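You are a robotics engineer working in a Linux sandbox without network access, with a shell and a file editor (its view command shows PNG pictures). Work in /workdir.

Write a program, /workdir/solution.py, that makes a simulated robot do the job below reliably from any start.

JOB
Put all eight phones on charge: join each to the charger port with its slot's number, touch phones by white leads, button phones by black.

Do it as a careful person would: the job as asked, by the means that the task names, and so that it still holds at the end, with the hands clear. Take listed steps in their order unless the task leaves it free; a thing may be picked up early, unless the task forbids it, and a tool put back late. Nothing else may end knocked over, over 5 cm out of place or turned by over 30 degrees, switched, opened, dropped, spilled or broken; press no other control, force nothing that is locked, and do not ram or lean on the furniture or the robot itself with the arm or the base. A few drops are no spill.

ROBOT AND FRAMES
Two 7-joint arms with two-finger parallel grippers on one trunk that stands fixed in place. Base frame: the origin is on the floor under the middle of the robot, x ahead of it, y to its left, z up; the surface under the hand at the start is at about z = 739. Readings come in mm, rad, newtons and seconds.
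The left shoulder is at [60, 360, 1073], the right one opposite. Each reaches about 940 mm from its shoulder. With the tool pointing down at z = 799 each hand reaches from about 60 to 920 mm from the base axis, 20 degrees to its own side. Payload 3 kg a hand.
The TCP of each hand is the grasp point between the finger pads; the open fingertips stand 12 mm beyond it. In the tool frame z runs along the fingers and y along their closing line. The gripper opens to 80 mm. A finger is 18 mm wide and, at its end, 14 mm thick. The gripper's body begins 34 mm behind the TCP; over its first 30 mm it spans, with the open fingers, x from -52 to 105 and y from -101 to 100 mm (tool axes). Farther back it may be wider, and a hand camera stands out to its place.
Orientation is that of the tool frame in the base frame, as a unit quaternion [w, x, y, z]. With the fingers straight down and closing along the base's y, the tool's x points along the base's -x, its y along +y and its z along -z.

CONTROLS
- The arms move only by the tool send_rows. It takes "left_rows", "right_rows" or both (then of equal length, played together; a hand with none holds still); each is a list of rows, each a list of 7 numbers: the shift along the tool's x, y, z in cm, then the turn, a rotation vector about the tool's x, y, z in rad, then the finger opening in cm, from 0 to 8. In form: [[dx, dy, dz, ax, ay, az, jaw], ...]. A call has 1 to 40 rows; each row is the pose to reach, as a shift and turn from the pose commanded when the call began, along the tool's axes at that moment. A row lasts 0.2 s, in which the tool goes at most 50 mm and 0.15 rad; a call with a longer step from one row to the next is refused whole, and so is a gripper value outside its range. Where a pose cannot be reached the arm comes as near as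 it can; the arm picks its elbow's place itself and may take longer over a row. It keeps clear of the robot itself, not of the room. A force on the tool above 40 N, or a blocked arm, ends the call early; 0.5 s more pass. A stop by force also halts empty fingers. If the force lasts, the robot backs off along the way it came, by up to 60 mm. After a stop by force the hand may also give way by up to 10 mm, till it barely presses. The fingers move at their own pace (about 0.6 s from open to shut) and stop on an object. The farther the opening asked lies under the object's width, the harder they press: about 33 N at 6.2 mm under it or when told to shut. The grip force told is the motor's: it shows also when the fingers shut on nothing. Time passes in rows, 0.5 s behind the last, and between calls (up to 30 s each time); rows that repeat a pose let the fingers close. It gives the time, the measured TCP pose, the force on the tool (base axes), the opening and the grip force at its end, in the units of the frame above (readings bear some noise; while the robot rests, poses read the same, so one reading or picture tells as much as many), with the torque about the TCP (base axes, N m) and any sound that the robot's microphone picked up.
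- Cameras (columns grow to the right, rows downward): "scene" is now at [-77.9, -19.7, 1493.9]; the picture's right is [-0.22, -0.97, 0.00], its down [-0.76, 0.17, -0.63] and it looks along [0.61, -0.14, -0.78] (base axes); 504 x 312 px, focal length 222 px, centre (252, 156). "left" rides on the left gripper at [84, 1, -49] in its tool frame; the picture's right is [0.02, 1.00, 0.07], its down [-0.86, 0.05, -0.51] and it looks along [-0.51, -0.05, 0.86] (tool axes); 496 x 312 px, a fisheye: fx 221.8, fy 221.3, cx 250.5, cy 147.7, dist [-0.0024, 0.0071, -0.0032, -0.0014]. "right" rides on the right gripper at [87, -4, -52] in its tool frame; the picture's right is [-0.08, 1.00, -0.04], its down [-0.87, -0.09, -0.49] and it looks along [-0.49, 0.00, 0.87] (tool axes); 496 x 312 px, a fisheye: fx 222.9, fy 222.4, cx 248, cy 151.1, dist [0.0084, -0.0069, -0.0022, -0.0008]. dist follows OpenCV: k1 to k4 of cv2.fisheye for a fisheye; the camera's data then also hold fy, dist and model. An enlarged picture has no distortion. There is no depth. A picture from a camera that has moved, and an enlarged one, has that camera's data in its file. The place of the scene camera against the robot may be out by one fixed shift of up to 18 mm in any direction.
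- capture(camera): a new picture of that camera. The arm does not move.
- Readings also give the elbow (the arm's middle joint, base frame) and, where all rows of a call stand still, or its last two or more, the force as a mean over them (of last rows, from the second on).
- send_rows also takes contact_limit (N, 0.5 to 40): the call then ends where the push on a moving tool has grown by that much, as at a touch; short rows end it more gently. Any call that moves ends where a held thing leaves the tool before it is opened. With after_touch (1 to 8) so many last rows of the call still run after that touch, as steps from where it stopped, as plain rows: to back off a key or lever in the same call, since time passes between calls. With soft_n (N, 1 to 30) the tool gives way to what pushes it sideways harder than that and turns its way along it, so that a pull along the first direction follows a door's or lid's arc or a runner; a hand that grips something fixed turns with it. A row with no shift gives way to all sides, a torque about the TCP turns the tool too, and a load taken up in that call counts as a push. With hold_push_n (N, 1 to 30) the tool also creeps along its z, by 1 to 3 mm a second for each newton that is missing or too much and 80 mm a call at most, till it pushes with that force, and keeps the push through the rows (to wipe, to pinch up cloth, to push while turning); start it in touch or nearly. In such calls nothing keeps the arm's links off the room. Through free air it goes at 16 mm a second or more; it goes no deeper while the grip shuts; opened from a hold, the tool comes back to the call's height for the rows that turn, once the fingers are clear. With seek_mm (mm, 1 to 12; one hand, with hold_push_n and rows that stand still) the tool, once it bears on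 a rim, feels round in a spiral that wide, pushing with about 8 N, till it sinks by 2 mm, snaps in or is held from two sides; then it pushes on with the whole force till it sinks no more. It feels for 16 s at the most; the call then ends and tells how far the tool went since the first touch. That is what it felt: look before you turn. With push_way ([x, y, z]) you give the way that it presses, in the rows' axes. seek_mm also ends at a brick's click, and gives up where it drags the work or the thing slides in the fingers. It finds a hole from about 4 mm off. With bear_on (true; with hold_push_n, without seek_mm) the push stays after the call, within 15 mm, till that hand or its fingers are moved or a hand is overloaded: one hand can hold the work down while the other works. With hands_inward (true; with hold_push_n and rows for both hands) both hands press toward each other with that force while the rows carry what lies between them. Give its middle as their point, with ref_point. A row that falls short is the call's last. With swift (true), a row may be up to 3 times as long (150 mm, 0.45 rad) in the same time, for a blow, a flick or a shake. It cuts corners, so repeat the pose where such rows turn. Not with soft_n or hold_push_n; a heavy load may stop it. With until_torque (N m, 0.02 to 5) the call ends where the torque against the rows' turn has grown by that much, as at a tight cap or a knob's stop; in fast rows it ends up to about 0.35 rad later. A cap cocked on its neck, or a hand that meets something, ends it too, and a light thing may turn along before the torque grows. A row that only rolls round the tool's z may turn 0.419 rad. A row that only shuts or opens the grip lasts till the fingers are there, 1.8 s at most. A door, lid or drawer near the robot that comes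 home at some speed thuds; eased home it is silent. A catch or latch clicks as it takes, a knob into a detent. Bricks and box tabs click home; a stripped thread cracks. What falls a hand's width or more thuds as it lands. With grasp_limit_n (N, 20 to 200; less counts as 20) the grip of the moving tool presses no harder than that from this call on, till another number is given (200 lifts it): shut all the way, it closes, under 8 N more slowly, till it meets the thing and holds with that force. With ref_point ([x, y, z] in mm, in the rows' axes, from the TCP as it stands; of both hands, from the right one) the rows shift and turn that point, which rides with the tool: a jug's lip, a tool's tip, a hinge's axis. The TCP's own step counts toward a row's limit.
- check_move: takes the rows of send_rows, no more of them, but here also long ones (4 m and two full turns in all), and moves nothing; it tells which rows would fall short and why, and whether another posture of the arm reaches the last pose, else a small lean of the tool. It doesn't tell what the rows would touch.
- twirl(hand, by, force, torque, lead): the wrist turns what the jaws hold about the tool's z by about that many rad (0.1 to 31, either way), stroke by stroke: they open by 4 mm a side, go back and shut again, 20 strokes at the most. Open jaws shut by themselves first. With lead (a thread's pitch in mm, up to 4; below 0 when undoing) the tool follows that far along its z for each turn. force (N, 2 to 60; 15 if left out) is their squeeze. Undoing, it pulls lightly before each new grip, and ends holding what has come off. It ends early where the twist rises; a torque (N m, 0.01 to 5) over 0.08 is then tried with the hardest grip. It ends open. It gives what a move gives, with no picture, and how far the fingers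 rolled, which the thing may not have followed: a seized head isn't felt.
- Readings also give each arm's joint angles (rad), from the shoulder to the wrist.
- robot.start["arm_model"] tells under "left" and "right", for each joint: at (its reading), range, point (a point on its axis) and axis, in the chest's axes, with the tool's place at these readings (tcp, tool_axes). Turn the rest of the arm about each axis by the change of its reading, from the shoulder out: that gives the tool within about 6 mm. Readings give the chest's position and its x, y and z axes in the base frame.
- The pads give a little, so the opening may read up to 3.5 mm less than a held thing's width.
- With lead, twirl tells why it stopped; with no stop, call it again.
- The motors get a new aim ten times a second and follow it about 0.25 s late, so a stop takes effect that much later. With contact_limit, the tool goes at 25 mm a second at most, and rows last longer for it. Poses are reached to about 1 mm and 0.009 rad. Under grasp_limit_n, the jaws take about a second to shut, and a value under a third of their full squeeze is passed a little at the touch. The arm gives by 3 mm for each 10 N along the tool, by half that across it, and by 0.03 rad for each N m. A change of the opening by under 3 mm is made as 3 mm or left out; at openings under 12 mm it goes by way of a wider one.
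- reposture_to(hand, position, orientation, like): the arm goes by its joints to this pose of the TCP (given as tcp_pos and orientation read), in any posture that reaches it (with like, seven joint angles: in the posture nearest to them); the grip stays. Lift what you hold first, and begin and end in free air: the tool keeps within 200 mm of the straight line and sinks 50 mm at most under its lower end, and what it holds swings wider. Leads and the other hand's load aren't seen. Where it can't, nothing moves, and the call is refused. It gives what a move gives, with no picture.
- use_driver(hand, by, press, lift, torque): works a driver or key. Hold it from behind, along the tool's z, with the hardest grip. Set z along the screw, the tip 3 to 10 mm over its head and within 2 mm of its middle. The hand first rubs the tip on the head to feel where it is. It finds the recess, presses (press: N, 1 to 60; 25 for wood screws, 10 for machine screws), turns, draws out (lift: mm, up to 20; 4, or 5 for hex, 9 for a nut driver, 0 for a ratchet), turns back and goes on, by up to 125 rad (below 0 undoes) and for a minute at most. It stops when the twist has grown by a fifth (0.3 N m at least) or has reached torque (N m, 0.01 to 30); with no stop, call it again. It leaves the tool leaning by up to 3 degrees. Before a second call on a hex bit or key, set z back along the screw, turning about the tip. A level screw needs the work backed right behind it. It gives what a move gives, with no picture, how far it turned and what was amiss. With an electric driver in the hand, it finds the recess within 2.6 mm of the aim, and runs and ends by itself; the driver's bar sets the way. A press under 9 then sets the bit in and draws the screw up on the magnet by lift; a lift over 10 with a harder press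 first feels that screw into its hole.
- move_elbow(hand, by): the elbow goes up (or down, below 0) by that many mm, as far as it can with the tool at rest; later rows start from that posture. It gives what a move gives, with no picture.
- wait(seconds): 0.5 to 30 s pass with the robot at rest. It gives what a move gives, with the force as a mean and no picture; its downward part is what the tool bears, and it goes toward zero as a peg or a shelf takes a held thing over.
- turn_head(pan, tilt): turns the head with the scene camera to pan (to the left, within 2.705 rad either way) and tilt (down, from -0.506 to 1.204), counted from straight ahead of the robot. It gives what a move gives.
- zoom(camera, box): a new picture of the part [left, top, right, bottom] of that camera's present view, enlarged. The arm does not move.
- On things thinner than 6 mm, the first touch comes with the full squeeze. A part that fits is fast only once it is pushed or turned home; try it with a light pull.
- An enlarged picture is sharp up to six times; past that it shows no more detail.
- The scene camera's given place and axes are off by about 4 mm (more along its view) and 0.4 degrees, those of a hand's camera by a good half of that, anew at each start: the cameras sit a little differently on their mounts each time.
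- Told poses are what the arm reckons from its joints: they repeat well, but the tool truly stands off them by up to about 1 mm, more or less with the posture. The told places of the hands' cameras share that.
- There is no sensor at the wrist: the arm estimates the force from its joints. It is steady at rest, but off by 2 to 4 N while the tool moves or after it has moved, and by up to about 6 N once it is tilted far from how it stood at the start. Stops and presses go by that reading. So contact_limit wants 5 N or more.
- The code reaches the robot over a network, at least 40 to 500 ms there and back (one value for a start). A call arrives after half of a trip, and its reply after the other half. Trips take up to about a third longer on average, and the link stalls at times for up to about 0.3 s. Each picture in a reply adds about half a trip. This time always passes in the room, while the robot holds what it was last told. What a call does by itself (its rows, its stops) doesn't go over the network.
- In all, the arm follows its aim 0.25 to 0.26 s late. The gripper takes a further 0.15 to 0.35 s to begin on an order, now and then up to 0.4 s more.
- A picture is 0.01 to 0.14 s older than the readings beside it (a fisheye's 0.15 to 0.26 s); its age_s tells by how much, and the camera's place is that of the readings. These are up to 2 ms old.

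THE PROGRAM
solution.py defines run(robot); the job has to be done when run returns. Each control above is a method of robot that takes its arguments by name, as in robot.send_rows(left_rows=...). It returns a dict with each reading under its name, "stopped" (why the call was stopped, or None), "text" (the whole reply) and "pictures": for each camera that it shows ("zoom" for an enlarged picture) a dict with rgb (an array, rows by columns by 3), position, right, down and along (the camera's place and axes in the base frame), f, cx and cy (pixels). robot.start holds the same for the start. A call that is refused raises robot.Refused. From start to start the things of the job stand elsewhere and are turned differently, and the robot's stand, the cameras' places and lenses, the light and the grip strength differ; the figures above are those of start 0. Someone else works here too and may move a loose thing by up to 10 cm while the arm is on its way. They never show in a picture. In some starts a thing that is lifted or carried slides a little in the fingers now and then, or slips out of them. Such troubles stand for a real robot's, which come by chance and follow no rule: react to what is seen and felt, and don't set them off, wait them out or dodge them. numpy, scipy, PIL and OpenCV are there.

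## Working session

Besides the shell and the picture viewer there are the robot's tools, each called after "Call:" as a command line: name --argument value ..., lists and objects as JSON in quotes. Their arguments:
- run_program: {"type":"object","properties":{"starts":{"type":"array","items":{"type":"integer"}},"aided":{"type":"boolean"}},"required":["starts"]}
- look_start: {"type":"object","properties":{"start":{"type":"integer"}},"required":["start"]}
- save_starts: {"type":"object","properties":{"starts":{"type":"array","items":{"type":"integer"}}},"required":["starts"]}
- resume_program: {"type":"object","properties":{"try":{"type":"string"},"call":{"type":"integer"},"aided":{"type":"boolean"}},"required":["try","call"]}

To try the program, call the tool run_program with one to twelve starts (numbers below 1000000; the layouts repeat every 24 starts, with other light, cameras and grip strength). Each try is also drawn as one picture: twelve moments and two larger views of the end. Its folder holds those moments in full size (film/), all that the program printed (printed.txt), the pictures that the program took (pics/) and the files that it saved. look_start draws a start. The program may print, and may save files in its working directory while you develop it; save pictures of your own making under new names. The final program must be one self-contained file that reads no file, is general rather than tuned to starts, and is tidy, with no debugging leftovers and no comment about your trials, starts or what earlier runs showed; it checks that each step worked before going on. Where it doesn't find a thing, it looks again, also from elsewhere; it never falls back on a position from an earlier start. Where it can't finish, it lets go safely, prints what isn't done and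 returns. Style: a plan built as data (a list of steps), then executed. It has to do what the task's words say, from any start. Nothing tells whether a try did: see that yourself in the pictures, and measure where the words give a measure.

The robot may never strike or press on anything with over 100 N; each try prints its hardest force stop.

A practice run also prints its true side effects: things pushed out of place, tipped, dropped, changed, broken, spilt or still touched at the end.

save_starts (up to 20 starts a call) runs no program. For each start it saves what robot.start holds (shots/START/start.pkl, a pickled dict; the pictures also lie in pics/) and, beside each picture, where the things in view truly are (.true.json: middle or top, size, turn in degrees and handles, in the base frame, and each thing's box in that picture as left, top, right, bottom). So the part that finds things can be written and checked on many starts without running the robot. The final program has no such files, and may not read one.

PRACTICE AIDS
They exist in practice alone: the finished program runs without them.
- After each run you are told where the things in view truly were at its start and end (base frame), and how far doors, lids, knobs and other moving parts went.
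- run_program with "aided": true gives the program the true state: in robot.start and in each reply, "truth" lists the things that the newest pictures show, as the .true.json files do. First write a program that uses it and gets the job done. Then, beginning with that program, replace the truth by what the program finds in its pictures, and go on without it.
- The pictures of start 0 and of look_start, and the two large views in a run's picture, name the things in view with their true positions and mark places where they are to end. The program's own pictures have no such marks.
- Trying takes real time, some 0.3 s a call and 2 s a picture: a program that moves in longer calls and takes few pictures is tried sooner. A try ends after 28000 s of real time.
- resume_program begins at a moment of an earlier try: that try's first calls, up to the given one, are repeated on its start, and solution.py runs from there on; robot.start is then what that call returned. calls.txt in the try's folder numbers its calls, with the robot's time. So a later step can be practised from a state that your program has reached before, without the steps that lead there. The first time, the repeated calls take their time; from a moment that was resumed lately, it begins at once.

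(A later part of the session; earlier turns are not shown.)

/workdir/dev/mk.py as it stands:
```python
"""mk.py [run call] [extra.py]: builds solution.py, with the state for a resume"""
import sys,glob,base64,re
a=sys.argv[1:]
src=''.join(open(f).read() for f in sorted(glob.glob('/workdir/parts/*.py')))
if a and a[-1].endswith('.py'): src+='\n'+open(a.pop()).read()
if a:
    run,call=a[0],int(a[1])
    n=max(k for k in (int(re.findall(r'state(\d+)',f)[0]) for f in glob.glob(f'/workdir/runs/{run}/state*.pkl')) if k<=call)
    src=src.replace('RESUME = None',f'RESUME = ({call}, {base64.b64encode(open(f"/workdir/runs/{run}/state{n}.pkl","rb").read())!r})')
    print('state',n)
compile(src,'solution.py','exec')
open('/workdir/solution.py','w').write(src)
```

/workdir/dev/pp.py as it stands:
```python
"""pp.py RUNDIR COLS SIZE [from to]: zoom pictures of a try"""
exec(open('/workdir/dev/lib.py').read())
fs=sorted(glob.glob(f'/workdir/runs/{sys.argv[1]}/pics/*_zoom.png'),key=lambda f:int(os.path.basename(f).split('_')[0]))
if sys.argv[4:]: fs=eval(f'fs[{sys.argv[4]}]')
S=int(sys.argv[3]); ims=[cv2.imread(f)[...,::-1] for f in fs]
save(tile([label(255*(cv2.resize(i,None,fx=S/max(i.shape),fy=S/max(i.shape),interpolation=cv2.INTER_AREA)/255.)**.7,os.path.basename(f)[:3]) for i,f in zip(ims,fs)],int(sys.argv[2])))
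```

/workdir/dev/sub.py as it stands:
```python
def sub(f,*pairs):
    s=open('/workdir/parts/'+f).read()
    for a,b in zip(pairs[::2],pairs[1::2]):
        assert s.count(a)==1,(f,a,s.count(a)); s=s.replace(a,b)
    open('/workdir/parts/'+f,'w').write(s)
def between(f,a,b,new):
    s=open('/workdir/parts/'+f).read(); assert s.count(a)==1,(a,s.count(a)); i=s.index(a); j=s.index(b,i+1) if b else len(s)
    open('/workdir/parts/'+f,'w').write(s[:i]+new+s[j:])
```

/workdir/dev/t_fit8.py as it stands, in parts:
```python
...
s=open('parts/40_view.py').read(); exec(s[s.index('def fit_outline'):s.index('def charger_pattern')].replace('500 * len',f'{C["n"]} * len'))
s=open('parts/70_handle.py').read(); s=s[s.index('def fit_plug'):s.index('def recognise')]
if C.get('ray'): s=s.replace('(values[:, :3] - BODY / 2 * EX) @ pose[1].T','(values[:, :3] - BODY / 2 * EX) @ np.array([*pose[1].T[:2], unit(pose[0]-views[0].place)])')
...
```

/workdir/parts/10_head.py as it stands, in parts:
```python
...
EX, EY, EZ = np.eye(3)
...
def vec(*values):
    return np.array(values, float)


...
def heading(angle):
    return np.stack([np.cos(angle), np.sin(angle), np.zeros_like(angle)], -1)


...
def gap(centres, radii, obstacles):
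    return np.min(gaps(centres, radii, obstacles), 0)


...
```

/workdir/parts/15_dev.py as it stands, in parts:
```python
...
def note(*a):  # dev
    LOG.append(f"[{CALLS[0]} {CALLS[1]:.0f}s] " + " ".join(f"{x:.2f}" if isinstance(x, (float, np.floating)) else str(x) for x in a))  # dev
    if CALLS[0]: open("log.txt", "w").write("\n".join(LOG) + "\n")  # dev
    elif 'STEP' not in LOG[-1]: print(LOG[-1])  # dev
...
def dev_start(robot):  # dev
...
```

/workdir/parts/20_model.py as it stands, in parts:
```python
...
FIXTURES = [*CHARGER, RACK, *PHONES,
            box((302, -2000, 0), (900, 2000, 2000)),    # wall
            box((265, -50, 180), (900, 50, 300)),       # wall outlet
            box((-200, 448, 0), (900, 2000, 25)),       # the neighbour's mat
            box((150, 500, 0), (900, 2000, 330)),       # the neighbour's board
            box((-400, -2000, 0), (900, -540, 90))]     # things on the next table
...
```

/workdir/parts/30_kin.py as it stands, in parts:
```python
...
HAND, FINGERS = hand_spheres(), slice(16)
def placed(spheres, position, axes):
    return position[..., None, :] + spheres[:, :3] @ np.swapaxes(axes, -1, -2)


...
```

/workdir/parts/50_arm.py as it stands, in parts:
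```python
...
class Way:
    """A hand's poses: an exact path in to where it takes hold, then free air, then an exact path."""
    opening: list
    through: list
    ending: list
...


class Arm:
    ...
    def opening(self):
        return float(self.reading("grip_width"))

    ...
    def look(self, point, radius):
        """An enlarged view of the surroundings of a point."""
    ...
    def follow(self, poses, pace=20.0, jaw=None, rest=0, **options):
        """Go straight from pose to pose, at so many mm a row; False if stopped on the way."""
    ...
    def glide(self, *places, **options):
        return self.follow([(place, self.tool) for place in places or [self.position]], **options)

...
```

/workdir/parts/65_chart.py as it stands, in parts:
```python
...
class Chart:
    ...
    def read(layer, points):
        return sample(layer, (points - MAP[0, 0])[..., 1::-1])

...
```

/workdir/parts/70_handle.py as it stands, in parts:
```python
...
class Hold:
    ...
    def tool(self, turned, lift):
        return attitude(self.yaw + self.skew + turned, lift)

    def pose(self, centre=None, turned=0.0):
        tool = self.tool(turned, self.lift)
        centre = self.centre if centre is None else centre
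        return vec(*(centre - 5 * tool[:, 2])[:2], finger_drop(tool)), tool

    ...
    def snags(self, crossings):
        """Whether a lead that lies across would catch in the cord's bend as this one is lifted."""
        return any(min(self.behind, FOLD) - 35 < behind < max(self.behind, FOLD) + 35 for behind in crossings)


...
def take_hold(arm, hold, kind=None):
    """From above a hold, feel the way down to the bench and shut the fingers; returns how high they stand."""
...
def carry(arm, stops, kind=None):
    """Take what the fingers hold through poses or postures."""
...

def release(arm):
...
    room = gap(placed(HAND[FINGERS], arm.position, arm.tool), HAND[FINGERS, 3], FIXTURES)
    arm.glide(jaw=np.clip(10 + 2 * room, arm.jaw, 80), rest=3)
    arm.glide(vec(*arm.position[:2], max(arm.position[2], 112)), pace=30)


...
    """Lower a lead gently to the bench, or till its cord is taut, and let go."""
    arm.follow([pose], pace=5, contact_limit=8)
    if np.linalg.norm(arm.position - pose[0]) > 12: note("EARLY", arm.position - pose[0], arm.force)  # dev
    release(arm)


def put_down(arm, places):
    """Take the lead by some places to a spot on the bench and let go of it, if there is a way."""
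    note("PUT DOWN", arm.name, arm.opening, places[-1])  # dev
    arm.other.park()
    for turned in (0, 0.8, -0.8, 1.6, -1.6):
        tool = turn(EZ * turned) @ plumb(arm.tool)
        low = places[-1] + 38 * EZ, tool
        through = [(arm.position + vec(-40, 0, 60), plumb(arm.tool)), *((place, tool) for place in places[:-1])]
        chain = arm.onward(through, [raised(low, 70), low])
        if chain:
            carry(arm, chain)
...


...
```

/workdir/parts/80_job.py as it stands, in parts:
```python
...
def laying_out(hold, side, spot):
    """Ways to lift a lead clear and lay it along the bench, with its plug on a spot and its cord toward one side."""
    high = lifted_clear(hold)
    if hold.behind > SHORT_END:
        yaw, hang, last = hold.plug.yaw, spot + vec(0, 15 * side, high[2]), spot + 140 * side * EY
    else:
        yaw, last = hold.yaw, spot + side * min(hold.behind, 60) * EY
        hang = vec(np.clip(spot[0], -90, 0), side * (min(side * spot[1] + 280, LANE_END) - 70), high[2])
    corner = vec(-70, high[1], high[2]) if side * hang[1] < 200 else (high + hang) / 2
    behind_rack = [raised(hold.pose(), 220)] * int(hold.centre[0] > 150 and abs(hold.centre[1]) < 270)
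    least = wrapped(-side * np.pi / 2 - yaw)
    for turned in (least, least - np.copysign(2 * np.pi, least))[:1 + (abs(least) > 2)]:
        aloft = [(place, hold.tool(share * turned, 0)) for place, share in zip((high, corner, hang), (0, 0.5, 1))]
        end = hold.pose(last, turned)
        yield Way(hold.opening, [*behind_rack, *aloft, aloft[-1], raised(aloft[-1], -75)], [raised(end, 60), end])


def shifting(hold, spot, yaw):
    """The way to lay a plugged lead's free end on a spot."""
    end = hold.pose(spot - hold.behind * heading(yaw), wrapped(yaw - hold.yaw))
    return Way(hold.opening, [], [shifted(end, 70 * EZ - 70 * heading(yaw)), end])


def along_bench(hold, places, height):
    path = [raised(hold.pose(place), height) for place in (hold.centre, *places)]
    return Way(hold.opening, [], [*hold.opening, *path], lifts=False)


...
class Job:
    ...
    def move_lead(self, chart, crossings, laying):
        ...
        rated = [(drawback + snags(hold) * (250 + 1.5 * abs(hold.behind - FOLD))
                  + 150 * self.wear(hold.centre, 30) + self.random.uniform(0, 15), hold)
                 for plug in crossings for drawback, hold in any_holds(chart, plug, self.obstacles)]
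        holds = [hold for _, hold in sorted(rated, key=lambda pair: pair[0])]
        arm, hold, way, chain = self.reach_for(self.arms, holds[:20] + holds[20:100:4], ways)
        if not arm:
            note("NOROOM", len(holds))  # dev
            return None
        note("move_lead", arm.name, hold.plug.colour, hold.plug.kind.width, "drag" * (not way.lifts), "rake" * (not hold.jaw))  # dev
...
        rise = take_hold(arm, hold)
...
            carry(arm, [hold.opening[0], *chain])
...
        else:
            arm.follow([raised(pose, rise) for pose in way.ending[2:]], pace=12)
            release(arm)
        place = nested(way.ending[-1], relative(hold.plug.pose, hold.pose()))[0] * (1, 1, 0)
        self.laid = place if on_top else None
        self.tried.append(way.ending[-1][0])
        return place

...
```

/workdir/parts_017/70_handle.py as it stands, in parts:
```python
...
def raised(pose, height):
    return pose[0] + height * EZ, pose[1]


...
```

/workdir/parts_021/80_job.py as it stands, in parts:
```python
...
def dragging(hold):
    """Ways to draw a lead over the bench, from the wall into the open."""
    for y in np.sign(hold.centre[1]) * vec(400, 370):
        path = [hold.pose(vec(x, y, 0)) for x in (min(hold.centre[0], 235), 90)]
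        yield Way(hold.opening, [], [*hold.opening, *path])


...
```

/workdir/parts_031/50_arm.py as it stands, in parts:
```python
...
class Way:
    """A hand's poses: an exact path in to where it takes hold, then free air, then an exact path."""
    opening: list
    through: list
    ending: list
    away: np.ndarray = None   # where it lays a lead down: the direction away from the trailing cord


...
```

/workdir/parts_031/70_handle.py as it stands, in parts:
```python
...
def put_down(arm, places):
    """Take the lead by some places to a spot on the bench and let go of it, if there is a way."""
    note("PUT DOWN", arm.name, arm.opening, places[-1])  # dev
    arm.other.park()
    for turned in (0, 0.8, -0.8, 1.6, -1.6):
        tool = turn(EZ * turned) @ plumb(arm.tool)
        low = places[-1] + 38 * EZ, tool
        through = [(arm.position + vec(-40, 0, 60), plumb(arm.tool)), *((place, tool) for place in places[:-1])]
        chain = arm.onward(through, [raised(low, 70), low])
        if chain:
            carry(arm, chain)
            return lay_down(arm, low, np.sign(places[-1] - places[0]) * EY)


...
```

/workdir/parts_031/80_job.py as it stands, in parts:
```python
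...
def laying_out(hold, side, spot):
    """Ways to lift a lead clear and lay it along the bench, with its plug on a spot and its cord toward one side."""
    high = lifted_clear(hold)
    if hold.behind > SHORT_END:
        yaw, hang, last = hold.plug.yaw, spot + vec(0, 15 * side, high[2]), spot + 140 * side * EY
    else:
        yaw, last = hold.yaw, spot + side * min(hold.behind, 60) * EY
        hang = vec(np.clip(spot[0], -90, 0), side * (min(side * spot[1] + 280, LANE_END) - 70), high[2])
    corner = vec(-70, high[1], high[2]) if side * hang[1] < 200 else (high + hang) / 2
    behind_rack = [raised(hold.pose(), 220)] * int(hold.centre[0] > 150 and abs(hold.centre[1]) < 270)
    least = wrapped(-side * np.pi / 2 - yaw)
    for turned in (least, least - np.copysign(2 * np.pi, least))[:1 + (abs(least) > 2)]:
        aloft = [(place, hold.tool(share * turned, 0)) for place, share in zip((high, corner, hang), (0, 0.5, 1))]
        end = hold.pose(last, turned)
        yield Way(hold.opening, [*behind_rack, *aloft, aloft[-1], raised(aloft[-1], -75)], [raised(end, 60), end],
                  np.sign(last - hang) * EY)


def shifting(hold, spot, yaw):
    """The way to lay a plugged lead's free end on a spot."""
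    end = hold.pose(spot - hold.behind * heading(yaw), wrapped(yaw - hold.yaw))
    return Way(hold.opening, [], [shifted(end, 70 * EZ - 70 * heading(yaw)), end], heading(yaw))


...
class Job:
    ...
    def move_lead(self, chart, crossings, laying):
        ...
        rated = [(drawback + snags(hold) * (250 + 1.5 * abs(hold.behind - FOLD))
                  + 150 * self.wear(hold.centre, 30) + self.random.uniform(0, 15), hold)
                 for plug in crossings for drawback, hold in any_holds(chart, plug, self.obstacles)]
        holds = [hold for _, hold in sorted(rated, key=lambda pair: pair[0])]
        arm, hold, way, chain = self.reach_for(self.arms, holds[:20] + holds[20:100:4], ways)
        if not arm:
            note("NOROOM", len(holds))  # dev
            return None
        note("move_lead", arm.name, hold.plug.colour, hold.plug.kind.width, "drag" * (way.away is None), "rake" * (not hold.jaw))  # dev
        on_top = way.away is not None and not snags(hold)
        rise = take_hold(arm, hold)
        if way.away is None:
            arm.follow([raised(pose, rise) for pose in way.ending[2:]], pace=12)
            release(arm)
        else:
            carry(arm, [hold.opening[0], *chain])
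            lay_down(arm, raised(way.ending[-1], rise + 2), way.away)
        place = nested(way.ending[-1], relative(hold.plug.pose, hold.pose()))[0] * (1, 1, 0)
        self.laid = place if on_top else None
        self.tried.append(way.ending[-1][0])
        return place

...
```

View /workdir/pics/a.png

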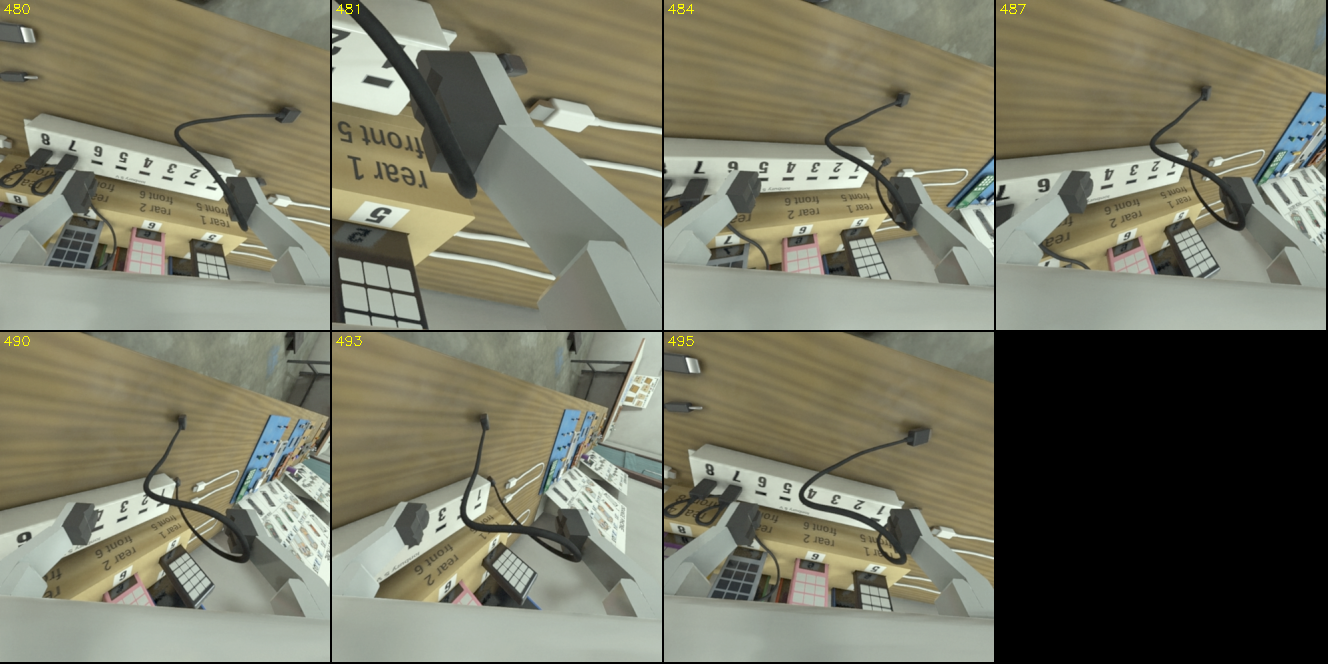

